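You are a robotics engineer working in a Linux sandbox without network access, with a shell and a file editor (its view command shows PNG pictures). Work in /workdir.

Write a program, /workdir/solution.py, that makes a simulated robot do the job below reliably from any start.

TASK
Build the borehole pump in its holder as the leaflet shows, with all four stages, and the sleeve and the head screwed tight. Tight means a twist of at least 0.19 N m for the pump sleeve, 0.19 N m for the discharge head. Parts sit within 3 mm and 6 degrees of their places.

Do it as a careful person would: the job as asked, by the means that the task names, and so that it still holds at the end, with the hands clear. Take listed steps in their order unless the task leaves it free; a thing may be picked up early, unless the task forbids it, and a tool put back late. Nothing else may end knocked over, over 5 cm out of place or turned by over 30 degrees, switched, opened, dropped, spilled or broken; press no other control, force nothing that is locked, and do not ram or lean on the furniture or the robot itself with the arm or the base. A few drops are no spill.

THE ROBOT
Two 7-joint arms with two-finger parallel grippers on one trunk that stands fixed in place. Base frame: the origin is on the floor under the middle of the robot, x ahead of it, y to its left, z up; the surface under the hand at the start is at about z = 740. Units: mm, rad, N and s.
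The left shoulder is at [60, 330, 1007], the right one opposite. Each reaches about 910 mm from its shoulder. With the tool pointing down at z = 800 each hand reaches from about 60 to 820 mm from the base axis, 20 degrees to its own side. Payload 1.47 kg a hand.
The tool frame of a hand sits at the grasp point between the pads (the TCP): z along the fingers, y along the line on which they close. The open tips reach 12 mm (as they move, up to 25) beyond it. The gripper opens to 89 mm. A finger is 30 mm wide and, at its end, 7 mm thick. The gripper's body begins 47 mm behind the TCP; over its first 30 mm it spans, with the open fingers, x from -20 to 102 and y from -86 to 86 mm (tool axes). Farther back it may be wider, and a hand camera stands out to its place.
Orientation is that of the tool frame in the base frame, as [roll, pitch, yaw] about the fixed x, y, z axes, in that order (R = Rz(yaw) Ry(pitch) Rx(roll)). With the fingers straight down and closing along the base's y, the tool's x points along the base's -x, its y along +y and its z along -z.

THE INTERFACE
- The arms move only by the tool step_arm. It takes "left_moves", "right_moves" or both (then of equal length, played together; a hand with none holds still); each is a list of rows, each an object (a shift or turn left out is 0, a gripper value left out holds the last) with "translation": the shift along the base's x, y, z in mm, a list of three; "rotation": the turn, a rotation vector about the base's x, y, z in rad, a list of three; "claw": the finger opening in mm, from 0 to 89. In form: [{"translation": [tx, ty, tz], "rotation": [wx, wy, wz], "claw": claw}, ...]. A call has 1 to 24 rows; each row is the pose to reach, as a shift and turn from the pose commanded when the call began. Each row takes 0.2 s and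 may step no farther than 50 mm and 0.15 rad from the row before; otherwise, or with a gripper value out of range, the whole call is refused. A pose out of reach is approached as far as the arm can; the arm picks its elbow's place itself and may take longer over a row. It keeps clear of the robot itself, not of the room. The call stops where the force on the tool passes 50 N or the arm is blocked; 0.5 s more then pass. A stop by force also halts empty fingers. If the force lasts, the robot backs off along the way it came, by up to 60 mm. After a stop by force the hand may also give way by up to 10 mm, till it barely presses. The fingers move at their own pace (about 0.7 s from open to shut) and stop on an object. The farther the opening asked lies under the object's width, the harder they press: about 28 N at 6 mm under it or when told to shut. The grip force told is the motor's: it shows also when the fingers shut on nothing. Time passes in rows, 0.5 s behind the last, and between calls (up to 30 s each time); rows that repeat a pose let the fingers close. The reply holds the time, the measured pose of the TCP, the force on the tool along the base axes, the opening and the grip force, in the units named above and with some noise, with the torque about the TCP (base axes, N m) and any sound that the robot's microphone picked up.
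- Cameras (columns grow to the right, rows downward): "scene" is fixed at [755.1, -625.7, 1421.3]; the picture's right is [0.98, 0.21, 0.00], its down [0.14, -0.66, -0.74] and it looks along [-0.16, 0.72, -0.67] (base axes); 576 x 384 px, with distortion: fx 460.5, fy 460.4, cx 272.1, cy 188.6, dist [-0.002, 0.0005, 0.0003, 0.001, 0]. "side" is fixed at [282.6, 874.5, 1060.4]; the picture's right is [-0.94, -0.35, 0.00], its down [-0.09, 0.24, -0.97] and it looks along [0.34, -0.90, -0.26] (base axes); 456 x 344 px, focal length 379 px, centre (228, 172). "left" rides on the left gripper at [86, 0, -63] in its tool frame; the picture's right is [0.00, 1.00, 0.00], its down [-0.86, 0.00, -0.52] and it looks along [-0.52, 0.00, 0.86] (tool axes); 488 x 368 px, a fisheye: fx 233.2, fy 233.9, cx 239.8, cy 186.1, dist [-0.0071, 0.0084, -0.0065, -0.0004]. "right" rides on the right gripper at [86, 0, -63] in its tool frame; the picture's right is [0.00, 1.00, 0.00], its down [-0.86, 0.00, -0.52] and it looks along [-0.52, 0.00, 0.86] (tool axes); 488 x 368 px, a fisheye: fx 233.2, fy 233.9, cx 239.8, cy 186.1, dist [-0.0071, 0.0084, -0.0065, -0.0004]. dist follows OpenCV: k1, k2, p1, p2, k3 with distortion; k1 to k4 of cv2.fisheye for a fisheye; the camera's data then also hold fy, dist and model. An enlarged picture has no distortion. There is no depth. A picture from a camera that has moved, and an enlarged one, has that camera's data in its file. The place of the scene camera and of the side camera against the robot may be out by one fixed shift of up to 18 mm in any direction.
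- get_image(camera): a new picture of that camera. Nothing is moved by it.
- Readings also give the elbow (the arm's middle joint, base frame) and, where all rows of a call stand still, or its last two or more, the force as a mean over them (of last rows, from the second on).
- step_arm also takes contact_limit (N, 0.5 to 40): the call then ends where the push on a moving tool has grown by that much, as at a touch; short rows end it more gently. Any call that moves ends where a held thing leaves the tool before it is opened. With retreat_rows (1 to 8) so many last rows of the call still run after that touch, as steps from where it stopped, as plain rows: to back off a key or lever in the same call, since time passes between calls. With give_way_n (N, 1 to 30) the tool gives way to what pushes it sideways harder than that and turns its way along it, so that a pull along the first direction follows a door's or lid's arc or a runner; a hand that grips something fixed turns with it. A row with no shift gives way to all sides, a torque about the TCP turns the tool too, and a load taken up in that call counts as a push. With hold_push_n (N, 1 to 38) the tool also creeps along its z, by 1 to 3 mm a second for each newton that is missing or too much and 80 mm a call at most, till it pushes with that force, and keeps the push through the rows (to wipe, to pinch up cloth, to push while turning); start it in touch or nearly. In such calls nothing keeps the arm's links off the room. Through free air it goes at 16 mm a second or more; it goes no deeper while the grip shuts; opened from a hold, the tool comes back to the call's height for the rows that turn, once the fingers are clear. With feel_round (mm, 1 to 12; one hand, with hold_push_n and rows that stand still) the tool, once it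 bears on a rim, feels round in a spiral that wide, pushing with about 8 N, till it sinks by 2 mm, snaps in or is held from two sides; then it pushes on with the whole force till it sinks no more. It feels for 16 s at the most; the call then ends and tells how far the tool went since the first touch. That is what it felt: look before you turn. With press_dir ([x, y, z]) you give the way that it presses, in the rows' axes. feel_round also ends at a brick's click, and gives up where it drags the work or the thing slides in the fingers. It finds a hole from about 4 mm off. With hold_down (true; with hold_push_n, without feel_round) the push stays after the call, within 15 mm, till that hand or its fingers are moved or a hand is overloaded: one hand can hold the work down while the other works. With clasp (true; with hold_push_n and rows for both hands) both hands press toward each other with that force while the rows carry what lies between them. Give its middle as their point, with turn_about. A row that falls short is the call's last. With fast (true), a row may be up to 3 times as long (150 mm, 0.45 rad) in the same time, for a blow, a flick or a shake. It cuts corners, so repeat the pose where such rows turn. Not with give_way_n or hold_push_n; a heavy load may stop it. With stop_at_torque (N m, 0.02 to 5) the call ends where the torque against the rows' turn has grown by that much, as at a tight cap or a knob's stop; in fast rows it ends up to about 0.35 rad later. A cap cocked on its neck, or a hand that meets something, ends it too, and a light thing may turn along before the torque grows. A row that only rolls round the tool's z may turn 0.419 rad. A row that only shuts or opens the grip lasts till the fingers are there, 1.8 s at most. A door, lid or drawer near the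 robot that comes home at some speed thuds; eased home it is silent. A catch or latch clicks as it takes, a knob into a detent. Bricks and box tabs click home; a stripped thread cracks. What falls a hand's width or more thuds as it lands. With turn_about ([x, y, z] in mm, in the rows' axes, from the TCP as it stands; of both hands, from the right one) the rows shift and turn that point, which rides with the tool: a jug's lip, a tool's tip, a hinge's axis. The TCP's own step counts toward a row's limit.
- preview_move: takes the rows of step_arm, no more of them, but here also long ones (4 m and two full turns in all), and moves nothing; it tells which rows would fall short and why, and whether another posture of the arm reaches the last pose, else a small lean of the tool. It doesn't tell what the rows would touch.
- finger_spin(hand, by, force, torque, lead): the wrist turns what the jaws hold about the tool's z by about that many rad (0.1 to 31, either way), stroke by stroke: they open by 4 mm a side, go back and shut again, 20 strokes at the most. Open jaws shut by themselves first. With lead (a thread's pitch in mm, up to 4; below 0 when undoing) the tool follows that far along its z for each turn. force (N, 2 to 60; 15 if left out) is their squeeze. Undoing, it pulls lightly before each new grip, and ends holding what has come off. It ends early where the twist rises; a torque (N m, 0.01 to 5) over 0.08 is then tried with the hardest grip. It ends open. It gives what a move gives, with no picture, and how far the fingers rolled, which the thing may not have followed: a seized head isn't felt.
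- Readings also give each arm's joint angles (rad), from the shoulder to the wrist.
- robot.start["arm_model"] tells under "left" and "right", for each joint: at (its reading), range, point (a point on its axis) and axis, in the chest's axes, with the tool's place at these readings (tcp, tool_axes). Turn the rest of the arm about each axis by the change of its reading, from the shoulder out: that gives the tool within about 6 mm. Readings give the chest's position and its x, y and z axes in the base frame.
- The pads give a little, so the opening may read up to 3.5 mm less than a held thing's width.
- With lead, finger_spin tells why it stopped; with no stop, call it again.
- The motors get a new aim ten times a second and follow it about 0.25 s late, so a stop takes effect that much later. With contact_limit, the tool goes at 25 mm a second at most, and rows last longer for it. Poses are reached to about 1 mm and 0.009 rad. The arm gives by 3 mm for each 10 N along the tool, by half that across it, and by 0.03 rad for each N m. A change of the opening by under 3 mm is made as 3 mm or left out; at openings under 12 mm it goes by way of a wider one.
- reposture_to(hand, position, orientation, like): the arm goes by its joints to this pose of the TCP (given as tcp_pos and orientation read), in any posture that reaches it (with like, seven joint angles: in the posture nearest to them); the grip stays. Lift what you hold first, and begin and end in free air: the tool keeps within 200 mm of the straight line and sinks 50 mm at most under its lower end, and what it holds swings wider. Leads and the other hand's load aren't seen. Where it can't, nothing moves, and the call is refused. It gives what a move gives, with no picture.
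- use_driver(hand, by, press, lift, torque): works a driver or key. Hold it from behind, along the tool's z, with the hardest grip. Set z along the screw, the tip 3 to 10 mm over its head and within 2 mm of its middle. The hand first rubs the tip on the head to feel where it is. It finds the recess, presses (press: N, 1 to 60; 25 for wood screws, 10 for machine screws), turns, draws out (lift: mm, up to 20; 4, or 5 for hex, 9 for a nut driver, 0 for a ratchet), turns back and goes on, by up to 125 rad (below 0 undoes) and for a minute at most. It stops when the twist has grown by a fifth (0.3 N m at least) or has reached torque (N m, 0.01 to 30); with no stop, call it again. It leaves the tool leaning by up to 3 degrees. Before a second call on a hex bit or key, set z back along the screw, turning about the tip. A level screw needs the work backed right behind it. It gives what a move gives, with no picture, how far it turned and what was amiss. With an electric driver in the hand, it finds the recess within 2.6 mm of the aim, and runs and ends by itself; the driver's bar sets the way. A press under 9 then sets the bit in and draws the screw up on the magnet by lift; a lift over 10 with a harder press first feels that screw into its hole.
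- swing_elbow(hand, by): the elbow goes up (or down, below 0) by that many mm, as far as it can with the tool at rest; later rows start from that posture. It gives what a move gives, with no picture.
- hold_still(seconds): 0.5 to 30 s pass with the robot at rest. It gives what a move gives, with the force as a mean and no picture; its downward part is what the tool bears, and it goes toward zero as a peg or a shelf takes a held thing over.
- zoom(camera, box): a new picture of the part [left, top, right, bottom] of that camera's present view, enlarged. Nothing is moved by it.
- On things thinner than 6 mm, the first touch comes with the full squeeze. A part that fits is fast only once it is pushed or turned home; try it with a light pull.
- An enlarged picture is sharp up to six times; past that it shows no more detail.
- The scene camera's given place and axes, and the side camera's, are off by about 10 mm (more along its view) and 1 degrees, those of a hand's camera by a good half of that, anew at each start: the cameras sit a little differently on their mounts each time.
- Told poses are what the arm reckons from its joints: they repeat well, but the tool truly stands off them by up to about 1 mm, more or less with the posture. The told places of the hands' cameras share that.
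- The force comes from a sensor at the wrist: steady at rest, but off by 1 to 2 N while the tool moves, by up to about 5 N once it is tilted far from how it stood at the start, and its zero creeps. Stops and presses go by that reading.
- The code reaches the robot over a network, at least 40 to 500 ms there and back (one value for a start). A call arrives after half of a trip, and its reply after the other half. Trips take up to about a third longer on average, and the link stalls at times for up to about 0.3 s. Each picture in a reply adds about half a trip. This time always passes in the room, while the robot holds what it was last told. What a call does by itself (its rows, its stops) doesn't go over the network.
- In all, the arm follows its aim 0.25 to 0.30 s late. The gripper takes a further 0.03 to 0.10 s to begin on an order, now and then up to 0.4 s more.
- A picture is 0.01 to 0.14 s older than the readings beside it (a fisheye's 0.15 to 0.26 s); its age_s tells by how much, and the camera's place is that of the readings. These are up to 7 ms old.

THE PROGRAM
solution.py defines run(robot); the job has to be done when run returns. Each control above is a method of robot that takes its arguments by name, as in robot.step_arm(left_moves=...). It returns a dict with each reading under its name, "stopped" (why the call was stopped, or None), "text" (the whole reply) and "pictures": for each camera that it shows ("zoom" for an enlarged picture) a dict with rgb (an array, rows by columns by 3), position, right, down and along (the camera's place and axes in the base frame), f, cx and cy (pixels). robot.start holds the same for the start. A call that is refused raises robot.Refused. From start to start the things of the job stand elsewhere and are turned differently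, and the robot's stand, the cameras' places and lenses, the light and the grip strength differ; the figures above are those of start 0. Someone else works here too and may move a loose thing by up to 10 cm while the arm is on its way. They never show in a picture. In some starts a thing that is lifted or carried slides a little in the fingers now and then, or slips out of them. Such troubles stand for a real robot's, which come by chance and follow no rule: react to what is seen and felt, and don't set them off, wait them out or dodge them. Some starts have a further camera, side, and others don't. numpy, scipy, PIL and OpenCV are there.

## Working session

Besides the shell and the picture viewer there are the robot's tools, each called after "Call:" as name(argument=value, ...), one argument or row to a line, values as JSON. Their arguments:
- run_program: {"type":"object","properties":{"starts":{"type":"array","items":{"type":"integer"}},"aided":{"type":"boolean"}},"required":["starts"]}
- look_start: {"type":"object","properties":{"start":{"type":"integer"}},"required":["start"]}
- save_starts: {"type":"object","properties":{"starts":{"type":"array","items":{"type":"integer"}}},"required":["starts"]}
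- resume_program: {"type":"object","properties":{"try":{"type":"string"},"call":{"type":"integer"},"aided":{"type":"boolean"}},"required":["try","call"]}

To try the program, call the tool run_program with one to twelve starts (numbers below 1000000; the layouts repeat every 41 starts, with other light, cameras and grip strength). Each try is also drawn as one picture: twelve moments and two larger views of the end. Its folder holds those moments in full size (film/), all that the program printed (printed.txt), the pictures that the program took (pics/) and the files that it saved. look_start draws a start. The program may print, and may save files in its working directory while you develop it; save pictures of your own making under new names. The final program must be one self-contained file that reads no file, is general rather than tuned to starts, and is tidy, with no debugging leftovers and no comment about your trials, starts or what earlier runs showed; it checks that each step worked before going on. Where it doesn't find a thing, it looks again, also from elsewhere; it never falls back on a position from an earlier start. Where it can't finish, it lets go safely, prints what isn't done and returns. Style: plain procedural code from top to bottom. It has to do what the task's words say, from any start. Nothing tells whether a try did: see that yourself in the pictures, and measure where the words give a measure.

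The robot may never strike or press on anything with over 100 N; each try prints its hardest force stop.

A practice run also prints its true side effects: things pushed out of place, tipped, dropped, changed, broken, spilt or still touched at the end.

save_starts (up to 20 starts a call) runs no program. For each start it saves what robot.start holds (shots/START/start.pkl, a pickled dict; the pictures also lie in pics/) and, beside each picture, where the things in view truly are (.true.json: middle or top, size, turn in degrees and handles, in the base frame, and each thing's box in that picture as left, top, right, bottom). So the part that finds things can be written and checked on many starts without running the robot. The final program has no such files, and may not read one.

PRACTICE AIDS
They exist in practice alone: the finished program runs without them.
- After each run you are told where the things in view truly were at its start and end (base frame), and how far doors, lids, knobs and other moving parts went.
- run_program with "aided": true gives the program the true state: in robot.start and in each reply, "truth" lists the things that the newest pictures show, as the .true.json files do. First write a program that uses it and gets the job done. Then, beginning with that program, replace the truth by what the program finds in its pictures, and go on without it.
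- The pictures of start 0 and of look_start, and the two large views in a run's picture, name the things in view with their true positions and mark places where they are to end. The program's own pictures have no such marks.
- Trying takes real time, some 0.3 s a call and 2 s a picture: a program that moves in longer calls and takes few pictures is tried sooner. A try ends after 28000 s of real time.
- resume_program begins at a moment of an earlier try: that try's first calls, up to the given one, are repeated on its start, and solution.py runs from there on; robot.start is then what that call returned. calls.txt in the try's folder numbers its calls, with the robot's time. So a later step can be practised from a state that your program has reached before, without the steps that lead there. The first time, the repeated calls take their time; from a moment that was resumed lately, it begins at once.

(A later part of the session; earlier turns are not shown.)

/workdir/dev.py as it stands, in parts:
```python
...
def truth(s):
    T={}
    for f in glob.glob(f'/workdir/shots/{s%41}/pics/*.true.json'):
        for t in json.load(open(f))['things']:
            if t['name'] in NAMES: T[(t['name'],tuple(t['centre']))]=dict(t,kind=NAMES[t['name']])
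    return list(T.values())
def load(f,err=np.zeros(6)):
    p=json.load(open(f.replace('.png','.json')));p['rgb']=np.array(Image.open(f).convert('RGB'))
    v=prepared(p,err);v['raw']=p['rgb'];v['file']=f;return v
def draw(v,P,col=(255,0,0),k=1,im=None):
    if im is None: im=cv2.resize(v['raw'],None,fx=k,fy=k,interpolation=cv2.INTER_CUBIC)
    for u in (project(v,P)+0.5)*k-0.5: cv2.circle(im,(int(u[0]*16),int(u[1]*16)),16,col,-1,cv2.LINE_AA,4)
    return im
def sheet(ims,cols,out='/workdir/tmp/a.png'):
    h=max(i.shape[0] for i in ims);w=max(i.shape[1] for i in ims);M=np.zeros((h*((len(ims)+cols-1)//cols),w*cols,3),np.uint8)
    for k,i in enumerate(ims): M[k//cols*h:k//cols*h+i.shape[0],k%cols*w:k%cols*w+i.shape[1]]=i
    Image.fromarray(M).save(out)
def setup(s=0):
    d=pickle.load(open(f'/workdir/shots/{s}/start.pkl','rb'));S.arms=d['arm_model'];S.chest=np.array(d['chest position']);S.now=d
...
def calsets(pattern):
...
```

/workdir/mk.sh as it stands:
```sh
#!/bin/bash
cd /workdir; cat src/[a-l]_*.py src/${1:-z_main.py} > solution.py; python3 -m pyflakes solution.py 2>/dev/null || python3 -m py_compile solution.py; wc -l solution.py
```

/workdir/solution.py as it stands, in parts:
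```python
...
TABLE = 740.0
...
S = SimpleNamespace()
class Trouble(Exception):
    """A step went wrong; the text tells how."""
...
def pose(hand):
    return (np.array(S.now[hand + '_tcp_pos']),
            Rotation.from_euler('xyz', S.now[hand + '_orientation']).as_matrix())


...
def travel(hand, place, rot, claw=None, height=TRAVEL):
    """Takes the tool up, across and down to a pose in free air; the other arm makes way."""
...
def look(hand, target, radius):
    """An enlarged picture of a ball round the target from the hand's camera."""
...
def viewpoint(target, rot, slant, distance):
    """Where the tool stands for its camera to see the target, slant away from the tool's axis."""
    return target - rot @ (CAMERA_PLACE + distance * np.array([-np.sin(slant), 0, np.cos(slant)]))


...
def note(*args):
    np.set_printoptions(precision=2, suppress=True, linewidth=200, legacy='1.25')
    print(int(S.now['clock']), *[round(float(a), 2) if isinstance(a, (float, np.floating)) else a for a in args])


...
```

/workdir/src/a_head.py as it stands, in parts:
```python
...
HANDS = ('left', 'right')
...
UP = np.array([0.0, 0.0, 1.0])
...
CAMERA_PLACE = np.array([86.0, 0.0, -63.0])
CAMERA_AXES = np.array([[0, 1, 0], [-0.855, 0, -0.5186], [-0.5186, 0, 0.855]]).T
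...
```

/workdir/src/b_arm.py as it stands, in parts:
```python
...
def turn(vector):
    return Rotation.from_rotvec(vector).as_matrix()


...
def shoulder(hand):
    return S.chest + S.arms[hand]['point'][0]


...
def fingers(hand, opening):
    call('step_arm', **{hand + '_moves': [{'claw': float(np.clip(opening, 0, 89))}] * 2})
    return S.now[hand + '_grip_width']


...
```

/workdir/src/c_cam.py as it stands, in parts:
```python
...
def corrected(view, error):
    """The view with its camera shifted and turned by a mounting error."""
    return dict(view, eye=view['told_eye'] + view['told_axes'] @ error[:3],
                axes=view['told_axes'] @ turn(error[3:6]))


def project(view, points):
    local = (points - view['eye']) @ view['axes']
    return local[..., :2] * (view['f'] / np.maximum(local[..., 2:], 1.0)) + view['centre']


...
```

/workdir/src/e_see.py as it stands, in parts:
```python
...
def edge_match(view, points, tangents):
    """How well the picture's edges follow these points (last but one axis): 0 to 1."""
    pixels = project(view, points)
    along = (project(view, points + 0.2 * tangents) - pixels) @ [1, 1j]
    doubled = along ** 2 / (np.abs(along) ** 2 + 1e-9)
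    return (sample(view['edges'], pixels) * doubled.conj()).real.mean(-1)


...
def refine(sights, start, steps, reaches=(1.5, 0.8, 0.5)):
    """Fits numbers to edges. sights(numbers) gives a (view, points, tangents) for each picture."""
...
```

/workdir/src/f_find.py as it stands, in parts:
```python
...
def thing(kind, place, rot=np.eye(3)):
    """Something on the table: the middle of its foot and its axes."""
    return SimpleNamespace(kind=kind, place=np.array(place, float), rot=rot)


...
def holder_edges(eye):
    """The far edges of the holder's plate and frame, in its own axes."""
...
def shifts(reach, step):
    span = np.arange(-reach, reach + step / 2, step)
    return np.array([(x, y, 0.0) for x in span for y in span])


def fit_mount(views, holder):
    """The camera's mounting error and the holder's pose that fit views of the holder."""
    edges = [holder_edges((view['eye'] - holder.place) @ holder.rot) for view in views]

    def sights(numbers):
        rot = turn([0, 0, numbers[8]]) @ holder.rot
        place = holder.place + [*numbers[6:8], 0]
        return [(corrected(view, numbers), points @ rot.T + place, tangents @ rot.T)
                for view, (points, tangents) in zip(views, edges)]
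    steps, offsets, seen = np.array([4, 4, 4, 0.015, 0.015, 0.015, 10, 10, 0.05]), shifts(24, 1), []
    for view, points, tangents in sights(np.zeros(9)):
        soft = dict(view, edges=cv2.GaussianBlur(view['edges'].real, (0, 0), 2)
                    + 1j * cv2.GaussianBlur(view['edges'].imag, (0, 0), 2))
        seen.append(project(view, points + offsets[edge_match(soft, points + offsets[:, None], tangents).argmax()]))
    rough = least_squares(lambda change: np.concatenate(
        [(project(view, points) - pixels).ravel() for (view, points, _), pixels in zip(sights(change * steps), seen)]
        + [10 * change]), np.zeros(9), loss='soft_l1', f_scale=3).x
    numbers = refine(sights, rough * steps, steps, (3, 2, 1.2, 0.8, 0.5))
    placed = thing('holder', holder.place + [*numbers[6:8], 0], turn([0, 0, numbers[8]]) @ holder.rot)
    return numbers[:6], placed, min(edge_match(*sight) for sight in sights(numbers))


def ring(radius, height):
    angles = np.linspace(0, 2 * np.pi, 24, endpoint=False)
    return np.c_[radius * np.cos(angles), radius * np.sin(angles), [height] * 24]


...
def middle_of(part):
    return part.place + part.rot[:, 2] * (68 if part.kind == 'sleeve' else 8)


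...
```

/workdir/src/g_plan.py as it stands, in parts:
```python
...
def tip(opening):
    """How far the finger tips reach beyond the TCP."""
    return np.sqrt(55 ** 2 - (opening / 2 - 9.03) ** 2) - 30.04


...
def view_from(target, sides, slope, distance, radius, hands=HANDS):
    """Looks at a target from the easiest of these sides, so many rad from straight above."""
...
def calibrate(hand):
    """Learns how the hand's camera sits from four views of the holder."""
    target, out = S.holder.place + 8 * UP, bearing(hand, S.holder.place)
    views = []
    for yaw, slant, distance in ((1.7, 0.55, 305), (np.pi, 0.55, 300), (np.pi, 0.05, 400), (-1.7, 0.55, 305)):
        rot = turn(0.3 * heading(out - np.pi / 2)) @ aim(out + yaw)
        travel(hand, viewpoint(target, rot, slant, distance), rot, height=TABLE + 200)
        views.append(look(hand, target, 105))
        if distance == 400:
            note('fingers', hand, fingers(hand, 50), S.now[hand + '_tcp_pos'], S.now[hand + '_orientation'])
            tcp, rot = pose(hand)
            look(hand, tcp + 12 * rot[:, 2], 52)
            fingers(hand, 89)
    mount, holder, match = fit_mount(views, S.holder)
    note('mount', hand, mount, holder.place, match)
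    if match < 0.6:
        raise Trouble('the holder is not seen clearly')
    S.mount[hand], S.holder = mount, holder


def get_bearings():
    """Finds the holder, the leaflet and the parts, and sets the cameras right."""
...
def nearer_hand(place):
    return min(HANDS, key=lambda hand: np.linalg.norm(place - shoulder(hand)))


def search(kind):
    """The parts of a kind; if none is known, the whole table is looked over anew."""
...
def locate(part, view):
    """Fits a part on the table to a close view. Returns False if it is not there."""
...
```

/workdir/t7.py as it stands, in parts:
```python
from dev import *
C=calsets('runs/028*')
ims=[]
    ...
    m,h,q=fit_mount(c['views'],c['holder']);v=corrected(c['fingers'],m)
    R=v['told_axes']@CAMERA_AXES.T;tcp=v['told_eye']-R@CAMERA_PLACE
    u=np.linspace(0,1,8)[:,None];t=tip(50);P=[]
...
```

View /workdir/tmp/a.png

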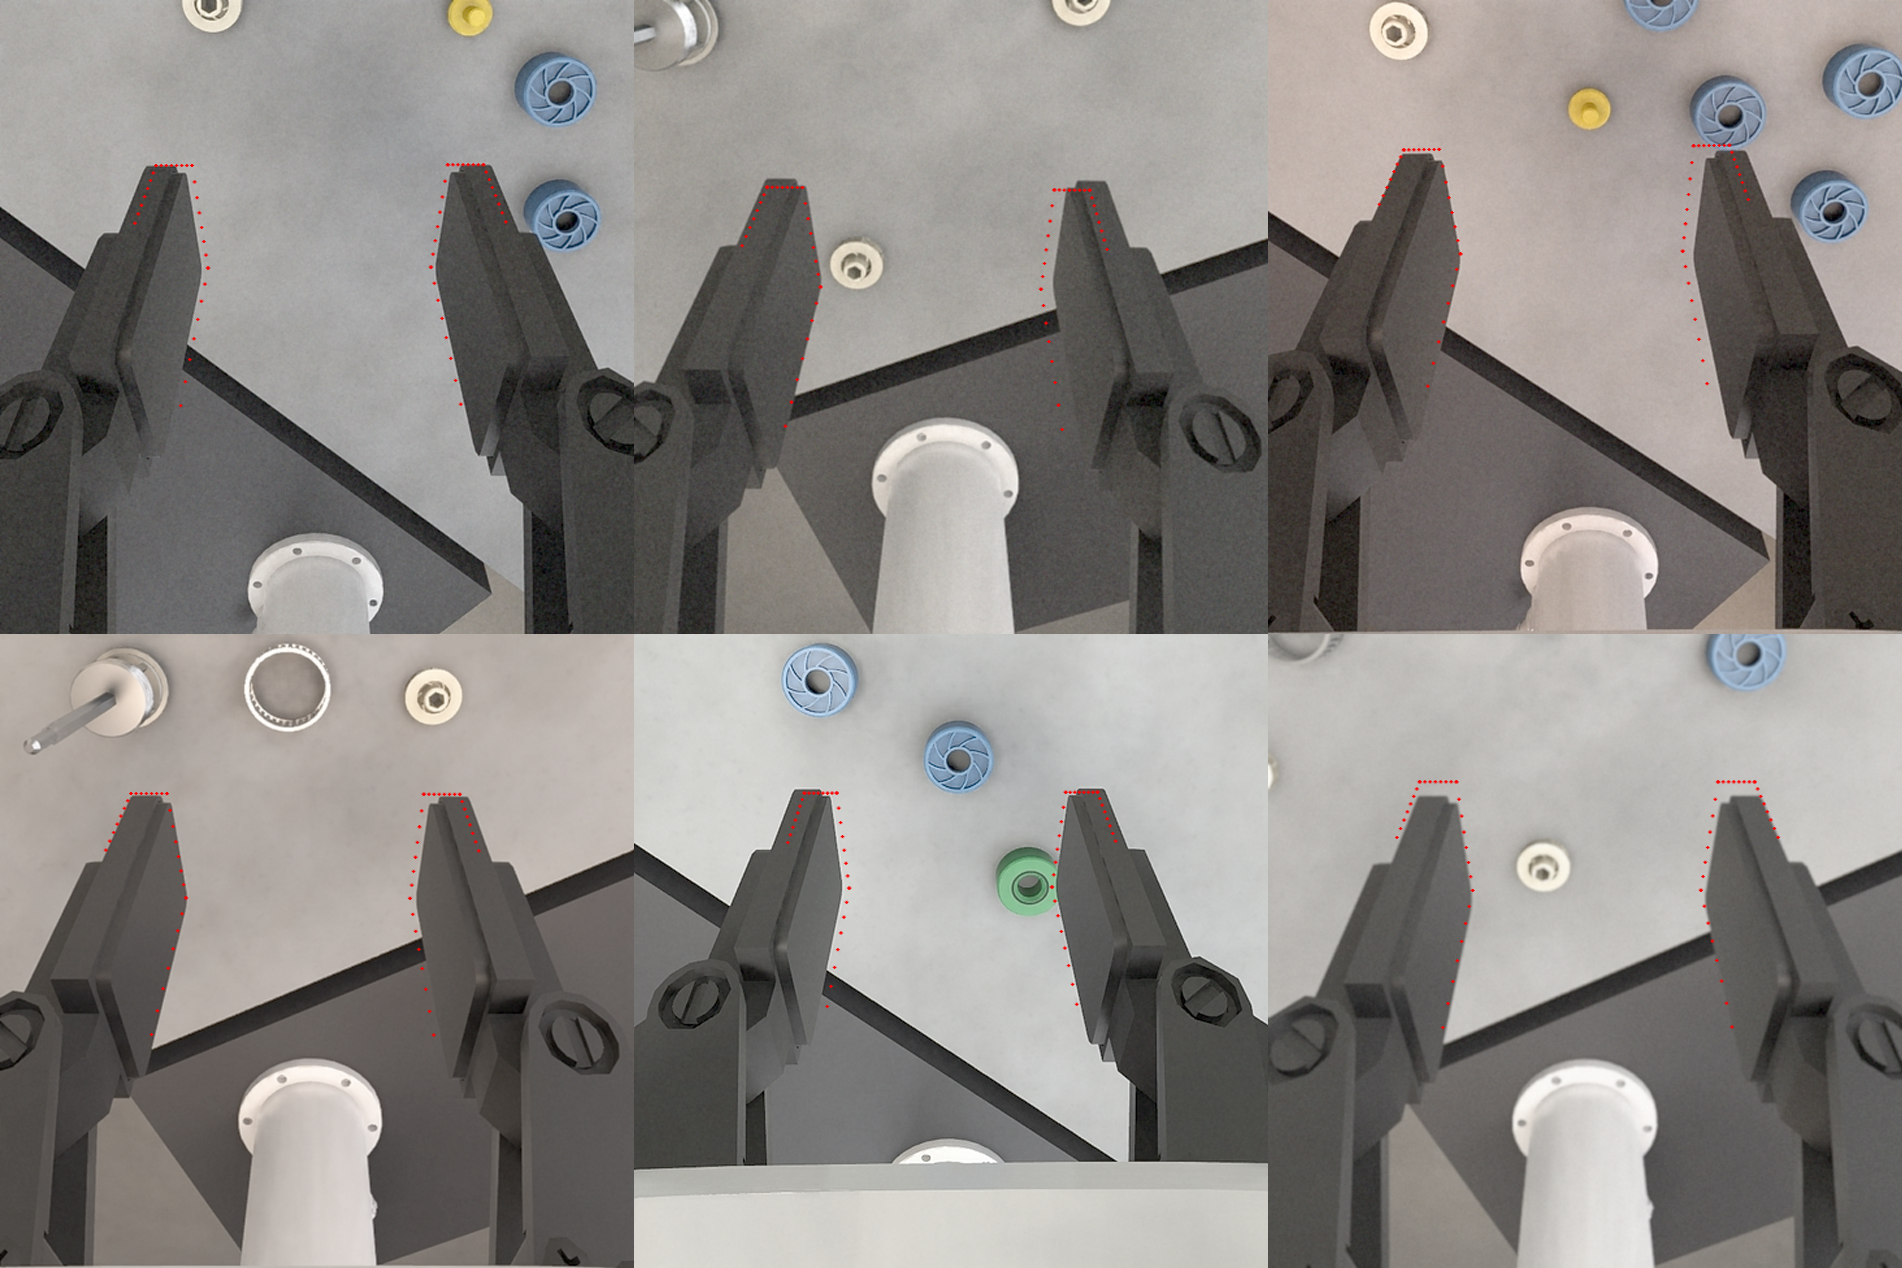

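```bash
cd /workdir && cat > t8.py <<'E'
from dev import *
C=calsets('runs/028*')
def fe(k,n=20):
    y1,z1,x2,y3,z4,y2=k;t=tip(50);P=[];T=[]
    u=np.linspace(0,1,n)[:,None]
    for s in (1,-1):
        for a,b in (((-12,y1,t+z1),(12,y1,t+z1)),((x2,y2,t-4),(x2,y2,t-18)),((15,y3,t-2),(15,y3,t-10)),((15,28.5,t+z4),(15,31.5,t+z4))):
            a,b=np.array(a)*[1,s,1],np.array(b)*[1,s,1]
            P.append(a+u*(b-a));T.append(np.tile((b-a)/np.linalg.norm(b-a),(n,1)))
    return np.vstack(P),np.vstack(T)
k=np.array([25.5,-1,-15,33,0,25.5])
for c in C:
    c['m'],c['h'],q=fit_mount(c['views'],c['holder'])
    v=c['fingers'];c['R']=v['told_axes']@CAMERA_AXES.T;c['tcp']=v['told_eye']-c['R']@CAMERA_PLACE
    # finger only: translation
    P,T=fe(k)
    def sights(n): return [(corrected(v,np.r_[n,c['m'][3:]]),P@c['R'].T+c['tcp'],T@c['R'].T)]
    best=max([c['m'][:3]+np.array([a,b,d]) for a in np.arange(-3,3.1,0.4) for b in np.arange(-3,3.1,.4) for d in (-3,-1.5,0,1.5,3)],key=lambda n:edge_match(*sights(n)[0]))
    c['t']=refine(sights,best,[3,3,3],(0.6,0.4,0.3))
    print(c['name'],c['m']*[1,1,1,100,100,100],c['t']-c['m'][:3],edge_match(*sights(c['t'])[0]))
# joint
def sights(n):
    P,T=fe(n[:6]);out=[]
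    for i,c in enumerate(C):
        e=n[6+9*i:15+9*i]
        out.append((corrected(c['fingers'],e),P@c['R'].T+c['tcp'],T@c['R'].T))
        rot=turn([0,0,e[8]])@c['h'].rot
        for v in c['views']:
            p,t=v.setdefault('he',holder_edges((v['eye']-c['h'].place)@c['h'].rot))
            out.append((corrected(v,e),p[::4]@rot.T+c['h'].place+[*e[6:8],0],t[::4]@rot.T))
    return out
n0=np.concatenate([k]+[np.r_[c['t'],c['m'][3:]-np.array([-(c['t']-c['m'][:3])[1],(c['t']-c['m'][:3])[0],0])/300,0,0,0] for c in C])
st=np.concatenate([[1]*6]+[[4,4,4,.015,.015,.015,10,10,.05]]*len(C))
n=refine(sights,n0,st,(1.5,1.0,0.6,0.5))
print('k',n[:6])
ims=[]
ss=sights(n)
for i,c in enumerate(C):
    e=n[6+9*i:15+9*i];print(c['name'],e[:6]*[1,1,1,100,100,100],c['h'].place[:2]+e[6:8],[round(edge_match(*s),2) for s in ss[5*i:5*i+5]])
    v,P,T=ss[5*i];v['raw']=np.uint8(255*(v['raw']/255)**0.6);ims.append(draw(v,P[::3],k=1.5)[100:480])
print(n[6:].reshape(-1,9).mean(0)[:6]*[1,1,1,100,100,100])
sheet(ims[:6],2)
E
time python3 t8.py
```

```text
start44right [-0.91 -1.79  2.03 -1.63  0.6   0.17] [0.26 0.35 2.3 ] 0.9825032350345708
start44left [ 5.2  -5.55  0.24 -0.51 -0.51 -0.85] [-1.61  2.28  2.3 ] 0.9443861926683047
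start47right [ 5.6   2.33  1.44 -1.   -1.24  1.58] [-1.35 -0.49  2.18] 0.9769743308907985
start47left [ 4.35 -0.03  2.35 -0.99  0.11 -0.25] [-0.83 -0.51 -0.91] 0.9716338676253462
start50right [ -1.46  -0.95 -10.86  -0.35   1.41   0.13] [0.44 1.25 3.01] 0.9955182761882574
start50left [-0.64  3.61  4.19 -0.03  0.46 -0.07] [-0.41 -2.8  -1.17] 0.9484742408591498
start51right [  1.87  -0.84 -12.92  -1.22   0.4   -0.57] [ 0.98 -0.73  2.29] 0.9853734974983119
start51left [-1.08  1.41 -4.06 -0.17 -0.84  1.52] [-1.83 -1.67 -0.31] 0.9561095006444618
k [ 25.92   0.07 -18.27  33.01  -1.35  26.27]
start44right [-0.44 -0.28  3.14 -1.21  0.44  0.23] [570.72 128.8 ] [np.float64(0.98), np.float64(0.93), np.float64(0.85), np.float64(0.88), np.float64(0.92)]
start44left [ 2.6  -1.49  1.53  0.52  0.42 -0.77] [570.54 129.4 ] [np.float64(0.93), np.float64(0.86), np.float64(0.82), np.float64(0.86), np.float64(0.81)]
start47right [ 2.68  2.89  2.58 -0.6  -0.13  0.76] [570.52  78.68] [np.float64(0.97), np.float64(0.56), np.float64(0.87), np.float64(0.89), np.float64(0.93)]
start47left [ 2.95  0.31  0.72 -0.84  0.51 -0.59] [570.36  79.53] [np.float64(0.95), np.float64(0.96), np.float64(0.86), np.float64(0.82), np.float64(0.85)]
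start50right [-0.78  1.93 -9.07  0.43  1.21  0.13] [570.59  78.04] [np.float64(0.98), np.float64(0.94), np.float64(0.85), np.float64(0.92), np.float64(0.91)]
start50left [-1.25  0.67  2.4  -0.84  0.63 -0.03] [569.47  79.43] [np.float64(0.95), np.float64(0.95), np.float64(0.85), np.float64(0.85), np.float64(0.86)]
start51right [  3.54  -0.6  -11.27  -1.05   0.02  -0.27] [570.9   28.64] [np.float64(0.97), np.float64(0.92), np.float64(0.82), np.float64(0.87), np.float64(0.56)]
start51left [-4.32  0.18 -4.61 -0.48  0.14  1.34] [568.72  29.94] [np.float64(0.95), np.float64(0.96), np.float64(0.9), np.float64(0.92), np.float64(0.89)]
[ 0.63  0.45 -1.82 -0.51  0.41  0.1 ]
real	1m16.908s
user	1m23.325s
sys	0m0.534s
```

View /workdir/tmp/a.png

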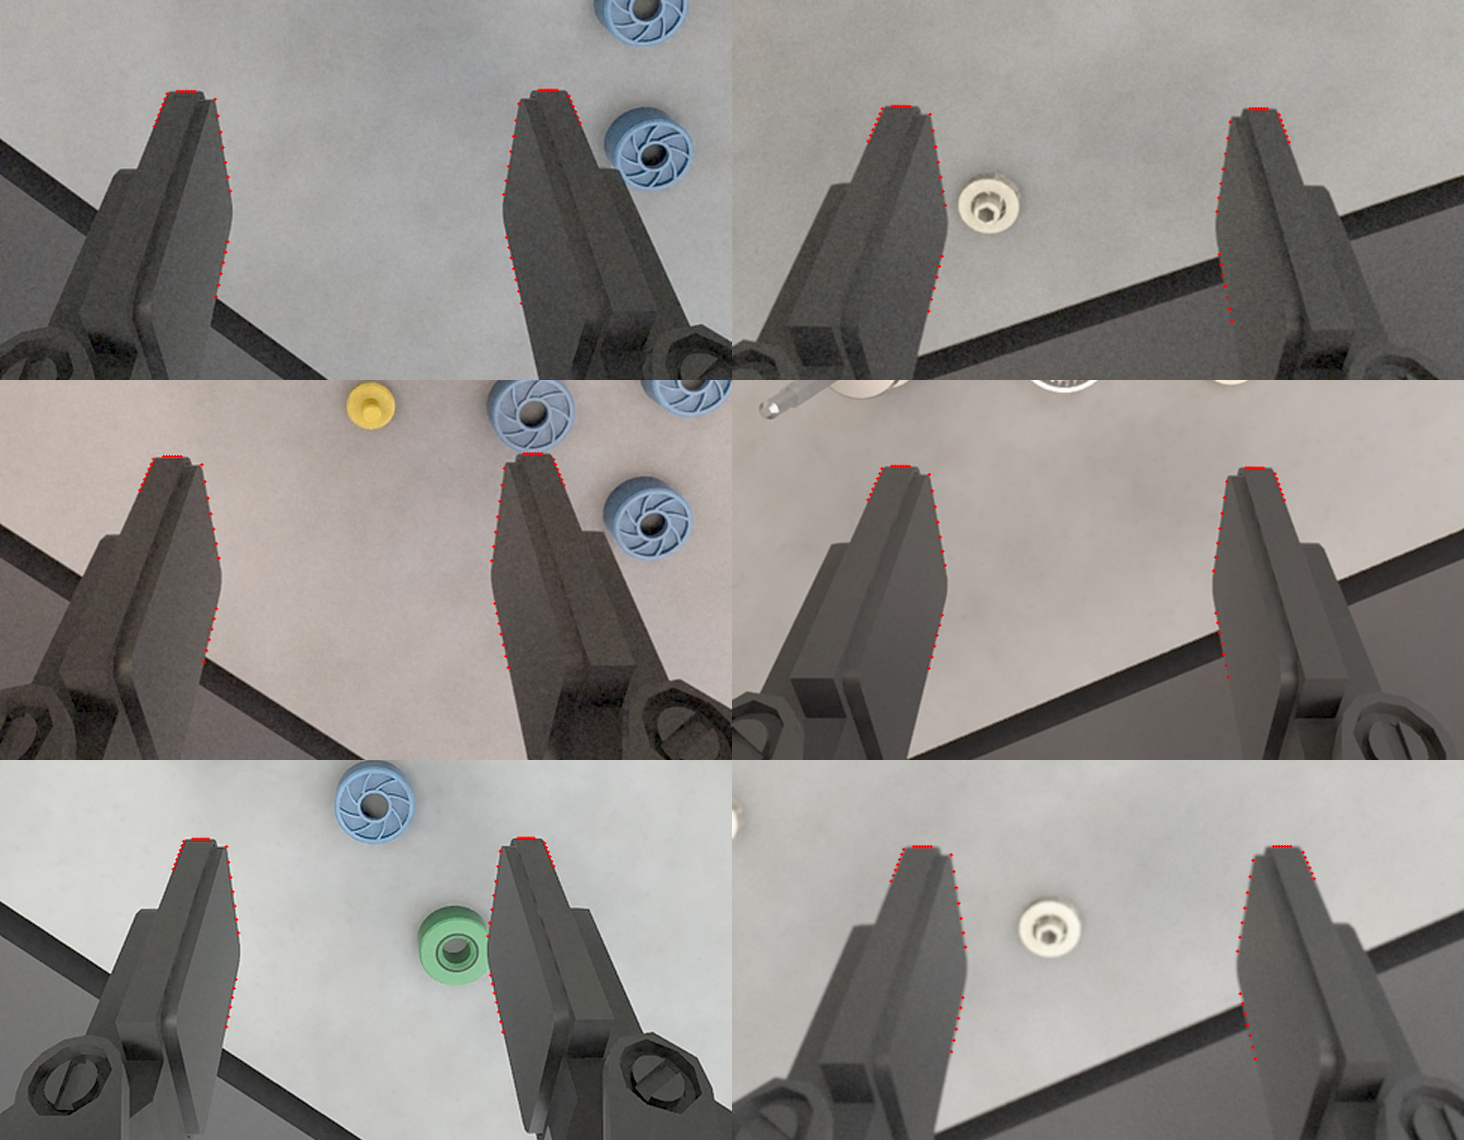

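```bash
cd /workdir && python3 - <<'E'
import re
s=open('src/f_find.py').read()
a=s.index('def fit_mount');b=s.index('def ring(')
new='''def finger_edges(tcp, tool):
    """Edges of the fingers, 50 mm open, in the base frame."""
    lines = np.array([[(-12, 25.9, 22.7), (12, 25.9, 22.7)], [(15, 33, 20.6), (15, 33, 12.6)],
                      [(15, 28.5, 21.2), (15, 31.5, 21.2)]])
    lines = np.vstack([lines, lines * [1, -1, 1]]) @ tool.T
    ways = np.tile(lines[:, 1] - lines[:, 0], (60, 1))
    points = tcp + np.tile(lines[:, 0], (60, 1)) + np.linspace(0, 1, len(ways))[:, None] * ways
    return points, ways / np.linalg.norm(ways, axis=1, keepdims=True)


def fit_mount(views, holder, close_view, close_edges):
    """The camera's mounting error and the holder's pose that fit views of the holder and the fingers."""
    edges = [holder_edges((view['eye'] - holder.place) @ holder.rot) for view in views]

    def sights(numbers):
        rot = turn([0, 0, numbers[8]]) @ holder.rot
        place = holder.place + [*numbers[6:8], 0]
        return [(corrected(view, numbers), points @ rot.T + place, tangents @ rot.T)
                for view, (points, tangents) in zip(views, edges)] + [(corrected(close_view, numbers), *close_edges)]
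    steps, numbers = np.array([4, 4, 4, 0.015, 0.015, 0.015, 10, 10, 0.05]), np.zeros(9)
    for offsets, count in ((shifts(24, 1), len(views)), (shifts(5, 0.4), len(views) + 1)):
        seen = []
        for view, points, tangents in sights(numbers)[:count]:
            soft = dict(view, edges=cv2.GaussianBlur(view['edges'].real, (0, 0), 2)
                        + 1j * cv2.GaussianBlur(view['edges'].imag, (0, 0), 2))
            best = edge_match(soft, points + offsets[:, None], tangents).argmax()
            seen.append(project(view, points + offsets[best]))
        numbers = steps * least_squares(lambda scaled: np.concatenate(
            [(project(view, points) - pixels).ravel() for (view, points, _), pixels in zip(sights(scaled * steps), seen)]
            + [10 * scaled]), numbers / steps, loss='soft_l1', f_scale=3).x
    numbers = refine(sights, numbers, steps, (2, 1.2, 0.8, 0.5))
    placed = thing('holder', holder.place + [*numbers[6:8], 0], turn([0, 0, numbers[8]]) @ holder.rot)
    return numbers[:6], placed, [edge_match(*sight) for sight in sights(numbers)]


'''
open('src/f_find.py','w').write(s[:a]+new+s[b:])
E
cat > t9.py <<'E'
from dev import *
import time
for c in calsets(sys.argv[1]):
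    v=c['fingers'];R=v['told_axes']@CAMERA_AXES.T;tcp=v['told_eye']-R@CAMERA_PLACE
    t=time.time();m,h,q=fit_mount(c['views'],c['holder'],v,finger_edges(tcp,R))
    print(c['name'],m*[1,1,1,100,100,100],h.place[:2],np.array(q),round(time.time()-t,1))
E
python3 t9.py 'runs/028*'; python3 -c "
import json,glob
for s in (44,47,50,51):
    for f in glob.glob(f'/workdir/shots/{s%41}/pics/*scene*.true.json'):
        print([ (t['name'],t['centre']) for t in json.load(open(f))['things'] if 'holder' in t['name']])
"
```

```text
start44right [-0.42 -0.27  3.13 -1.2   0.43  0.23] [570.69 128.8 ] [0.9  0.82 0.88 0.92 0.99] 0.4
start44left [ 2.4  -1.32  1.47  0.71  0.44 -1.31] [570.63 129.98] [0.94 0.83 0.76 0.82 0.99] 0.4
start47right [ 3.23  2.52  2.68 -0.99 -0.51  1.11] [570.34  77.82] [0.94 0.61 0.72 0.93 0.99] 0.4
start47left [ 2.97  0.36  0.9  -0.83  0.5  -0.53] [570.32  79.53] [0.96 0.83 0.79 0.85 0.99] 0.4
start50right [-0.74  1.93 -9.04  0.43  1.19  0.17] [570.58  78.03] [0.94 0.81 0.91 0.91 0.99] 0.4
start50left [-1.23  0.69  2.4  -0.85  0.61 -0.  ] [569.47  79.47] [0.95 0.83 0.86 0.84 0.99] 0.4
start51right [ 4.1   8.9  -7.2   1.39 -0.39 -0.16] [570.36  29.24] [0.88 0.7  0.89 0.86 0.22] 0.4
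start51left [-4.31  0.24 -4.56 -0.46  0.14  1.35] [568.72  29.94] [0.95 0.88 0.92 0.89 0.99] 0.3
[]
[]
[]
[]
```

```bash
cd /workdir && python3 - <<'E'
s=open('src/f_find.py').read()
a=s.index('    steps, numbers = np.array([4, 4, 4');b=s.index("    placed = thing('holder'")
new='''    steps, seen = np.array([4, 4, 4, 0.015, 0.015, 0.015, 10, 10, 0.05]), []
    near = np.vstack([shifts(14, 0.5) + depth * UP for depth in range(-15, 16, 2)]) @ close_view['axes'].T
    for (view, points, tangents), offsets in zip(sights(np.zeros(9)), [shifts(24, 1)] * len(views) + [near]):
        soft = dict(view, edges=cv2.GaussianBlur(view['edges'].real, (0, 0), 2)
                    + 1j * cv2.GaussianBlur(view['edges'].imag, (0, 0), 2))
        few = slice(None, None, 7 if offsets is near else 1)
        best = edge_match(soft, points[few] + offsets[:, None], tangents[few]).argmax()
        seen.append(project(view, points + offsets[best]))
    rough = least_squares(lambda change: np.concatenate(
        [(project(view, points) - pixels).ravel() for (view, points, _), pixels in zip(sights(change * steps), seen)]
        + [10 * change]), np.zeros(9), loss='soft_l1', f_scale=3).x
    numbers = refine(sights, rough * steps, steps, (2, 1.2, 0.8, 0.5))
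'''
open('src/f_find.py','w').write(s[:a]+new+s[b:])
E
python3 t9.py 'runs/028*'; python3 - <<'E'
import json,glob
for s in (44,47,50,51):
    T={t['name']:t['centre'] for f in glob.glob(f'/workdir/shots/{s%41}/pics/*.true.json') for t in json.load(open(f))['things']}
    print([(k,v) for k,v in T.items() if 'old' in k or 'jig' in k] or list(T))
E
```

```text
start44right [-0.42 -0.27  3.13 -1.2   0.43  0.23] [570.69 128.8 ] [0.9  0.82 0.88 0.92 0.99] 0.9
start44left [ 2.4  -1.32  1.48  0.71  0.44 -1.3 ] [570.62 129.98] [0.94 0.83 0.76 0.82 0.99] 0.7
start47right [ 3.23  2.52  2.67 -0.99 -0.52  1.12] [570.34  77.82] [0.94 0.61 0.72 0.93 0.99] 0.7
start47left [ 2.98  0.36  0.9  -0.83  0.5  -0.52] [570.32  79.53] [0.96 0.83 0.79 0.85 0.99] 0.7
start50right [-0.74  1.93 -9.04  0.43  1.19  0.17] [570.58  78.04] [0.94 0.81 0.91 0.91 0.99] 0.7
start50left [-1.23  0.68  2.4  -0.85  0.61 -0.  ] [569.47  79.47] [0.95 0.83 0.86 0.84 0.99] 0.7
start51right [  3.52  -0.55 -11.28  -1.04   0.04  -0.31] [570.91  28.63] [0.93 0.84 0.89 0.6  0.99] 0.8
start51left [-4.31  0.24 -4.56 -0.46  0.14  1.35] [568.72  29.94] [0.95 0.88 0.92 0.89 0.99] 0.7
['inlet body', 'inlet screen', 'stage impeller', 'stage diffuser', 'bearing spider', 'flanged shaft bush', 'valve seat', 'valve poppet', 'pump sleeve', 'discharge head']
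['inlet body', 'inlet screen', 'stage impeller', 'stage diffuser', 'bearing spider', 'flanged shaft bush', 'valve seat', 'valve poppet', 'pump sleeve', 'discharge head']
['inlet body', 'inlet screen', 'stage impeller', 'stage diffuser', 'bearing spider', 'flanged shaft bush', 'valve seat', 'valve poppet', 'pump sleeve', 'discharge head']
['inlet body', 'inlet screen', 'stage impeller', 'stage diffuser', 'bearing spider', 'flanged shaft bush', 'valve seat', 'valve poppet', 'pump sleeve', 'discharge head']
```

```bash
cd /workdir && python3 - <<'E'
s=open('src/g_plan.py').read()
a=s.index('        if distance == 400:');b=s.index("    S.mount[hand], S.holder = mount, holder")
new='''    fingers(hand, 50)
    tcp, rot = pose(hand)
    mount, holder, matches = fit_mount(views, S.holder, look(hand, tcp + 12 * rot[:, 2], 52), finger_edges(tcp, rot))
    note('mount', hand, mount * [1, 1, 1, 100, 100, 100], holder.place, np.array(matches))
    if np.mean(matches[:-1]) < 0.6 or matches[-1] < 0.7:
        raise Trouble('the holder is not seen clearly')
'''
s=s[:a]+new+s[b:]
s=s.replace("travel(hand, viewpoint(target, rot, slant, distance), rot, height=TABLE + 200)","travel(hand, viewpoint(target, rot, slant, distance), rot, height=TABLE + 200)")
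s=s.replace("""    views = []
    for yaw, slant, distance in ((1.7""","""    views = []
    fingers(hand, 89)
    for yaw, slant, distance in ((1.7""")
open('src/g_plan.py','w').write(s)
E
ls runs; grep -l -i "label" runs/*/solution.py | head; grep -n -i "sleeve" runs/021*/solution.py | head -20
```

```text
004_start0
005_start0
006_start0
007_start0
008_start0
009_start0
010_start0
011_start0
012_start0
013_start0
014_start0
015_start0
016_start0
017_start0
018_start0
019_start0
020_start0
021_start0
022_start0
024_start1
024_start2
025_start12
025_start15
025_start16
025_start20
025_start27
025_start31
026_start44
026_start45
026_start46
026_start47
026_start48
026_start49
027_start44
027_start47
028_start44
028_start47
028_start50
028_start51
173:    grip(h,48,2);twist(h,0.4,0.3);call('get_image',camera=h);tshow('sleeve');tshow('body');grip(h,74,2)
181:        call('get_image',camera=h);tshow('sleeve');tshow('head')
```

```bash
cd /workdir && python3 - <<'E'
from dev import *
setup()
for s in range(41):
    T=truth(s)
    for t in T:
        if t['kind']=='sleeve':
            c=np.array(t['centre']);
            others=[np.linalg.norm(np.array(o['centre'][:2])-c[:2]) for o in T if o is not t]
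            h=nearer_hand(c)
            print(s,c,{k:v for k,v in t.items() if k in('turn_deg','turn','yaw','yaw_deg')},h,round(np.linalg.norm((c-shoulder(h))[:2])),round(min(others)))
print(t)
E
```

```text
0 [ 871. -116.  769.] {'yaw': 19.0} right 839 186
1 [ 564. -333.  769.] {'yaw': 157.0} right 504 128
2 [662. -62. 769.] {'yaw': 17.0} right 659 114
3 [656.  23. 769.] {'yaw': -27.0} left 670 133
4 [857. -86. 769.] {'yaw': -6.0} right 834 138
5 [ 678. -172.  769.] {'yaw': 85.0} right 638 149
6 [663.  14. 769.] {'yaw': 124.0} left 681 113
7 [ 487. -236.  769.] {'yaw': -84.0} right 437 139
8 [ 561. -190.  769.] {'yaw': -175.0} right 520 118
9 [813. -35. 769.] {'yaw': -97.0} right 809 136
10 [ 453. -400.  769.] {'yaw': -136.0} right 399 204
11 [408.  34. 769.] {'yaw': -152.0} left 457 123
12 [ 656. -198.  769.] {'yaw': -171.0} right 610 112
13 [ 439. -127.  769.] {'yaw': -52.0} right 430 82
14 [ 636. -162.  769.] {'yaw': 113.0} right 600 175
15 [ 593. -211.  769.] {'yaw': -71.0} right 546 129
16 [690.   8. 769.] {'yaw': 158.0} left 708 135
17 [741. 111. 769.] {'yaw': -110.0} left 715 101
18 [739. -80. 769.] {'yaw': 76.0} right 724 137
19 [452.  30. 769.] {'yaw': -164.0} left 494 89
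20 [753.  78. 769.] {'yaw': 88.0} left 737 121
21 [ 773. -198.  769.] {'yaw': -107.0} right 725 140
22 [ 711. -154.  769.] {'yaw': 113.0} right 674 113
23 [357. -79. 769.] {'yaw': 4.0} right 389 128
24 [ 712. -118.  769.] {'yaw': 151.0} right 686 100
25 [ 832. -107.  769.] {'yaw': 163.0} right 804 178
26 [754.  67. 769.] {'yaw': -41.0} left 742 135
27 [620. 251. 769.] {'yaw': -26.0} left 566 119
28 [785. -93. 769.] {'yaw': -65.0} right 763 164
29 [ 693. -276.  769.] {'yaw': 19.0} right 635 141
30 [ 776. -117.  769.] {'yaw': 151.0} right 747 134
31 [ 711. -135.  769.] {'yaw': 177.0} right 680 127
32 [ 405. -289.  769.] {'yaw': -3.0} right 347 162
33 [ 780. -115.  769.] {'yaw': 27.0} right 751 173
34 [ 754. -146.  769.] {'yaw': -6.0} right 718 88
35 [ 753. -199.  769.] {'yaw': 155.0} right 705 141
36 [ 441. -334.  769.] {'yaw': -42.0} right 381 246
37 [ 610. -127.  769.] {'yaw': -82.0} right 586 114
38 [ 694. -239.  769.] {'yaw': 88.0} right 640 133
39 [529.   7. 769.] {'yaw': -73.0} left 569 112
40 [764. -52. 769.] {'yaw': 118.0} right 757 165
{'name': 'discharge head', 'centre': [456.0, 32.0, 762.0], 'size': [58.0, 58.0, 44.0], 'yaw': 70.0, 'tilt': 0, 'foot_top_z': [740.0, 784.0], 'box': [115, 121, 151, 157], 'kind': 'head'}
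```

```bash
cd /workdir && cat > src/m_label.py <<'E'


def note(*args):
    np.set_printoptions(precision=2, suppress=True, linewidth=200, legacy='1.25')
    print(int(S.now['clock']), *[round(float(a), 2) if isinstance(a, (float, np.floating)) else a for a in args])


def run(robot):
    import pickle
    S.robot, S.now, S.arms = robot, robot.start, robot.start['arm_model']
    S.chest = np.array(robot.start['chest position'])
    S.mount = {hand: np.zeros(6) for hand in HANDS}
    S.stack, S.parts, S.held = [], [], None
    get_bearings()
    sleeve = search('sleeve')[0]
    out = []
    for side in (1, -1):
        yaw = np.arctan2(sleeve.rot[1, 2], sleeve.rot[0, 2]) + side * np.pi / 2
        view = view_from(middle_of(sleeve), yaw + np.array([-0.4, 0, 0.4]), 0.9, 280, 90)
        note('side', side, view is not None and locate(sleeve, view))
        if view is not None:
            out.append((view, sleeve.place.copy(), sleeve.rot.copy()))
    pickle.dump(out, open('label.pkl', 'wb'))
E
./mk.sh m_label.py
```

```text
1085 solution.py
```

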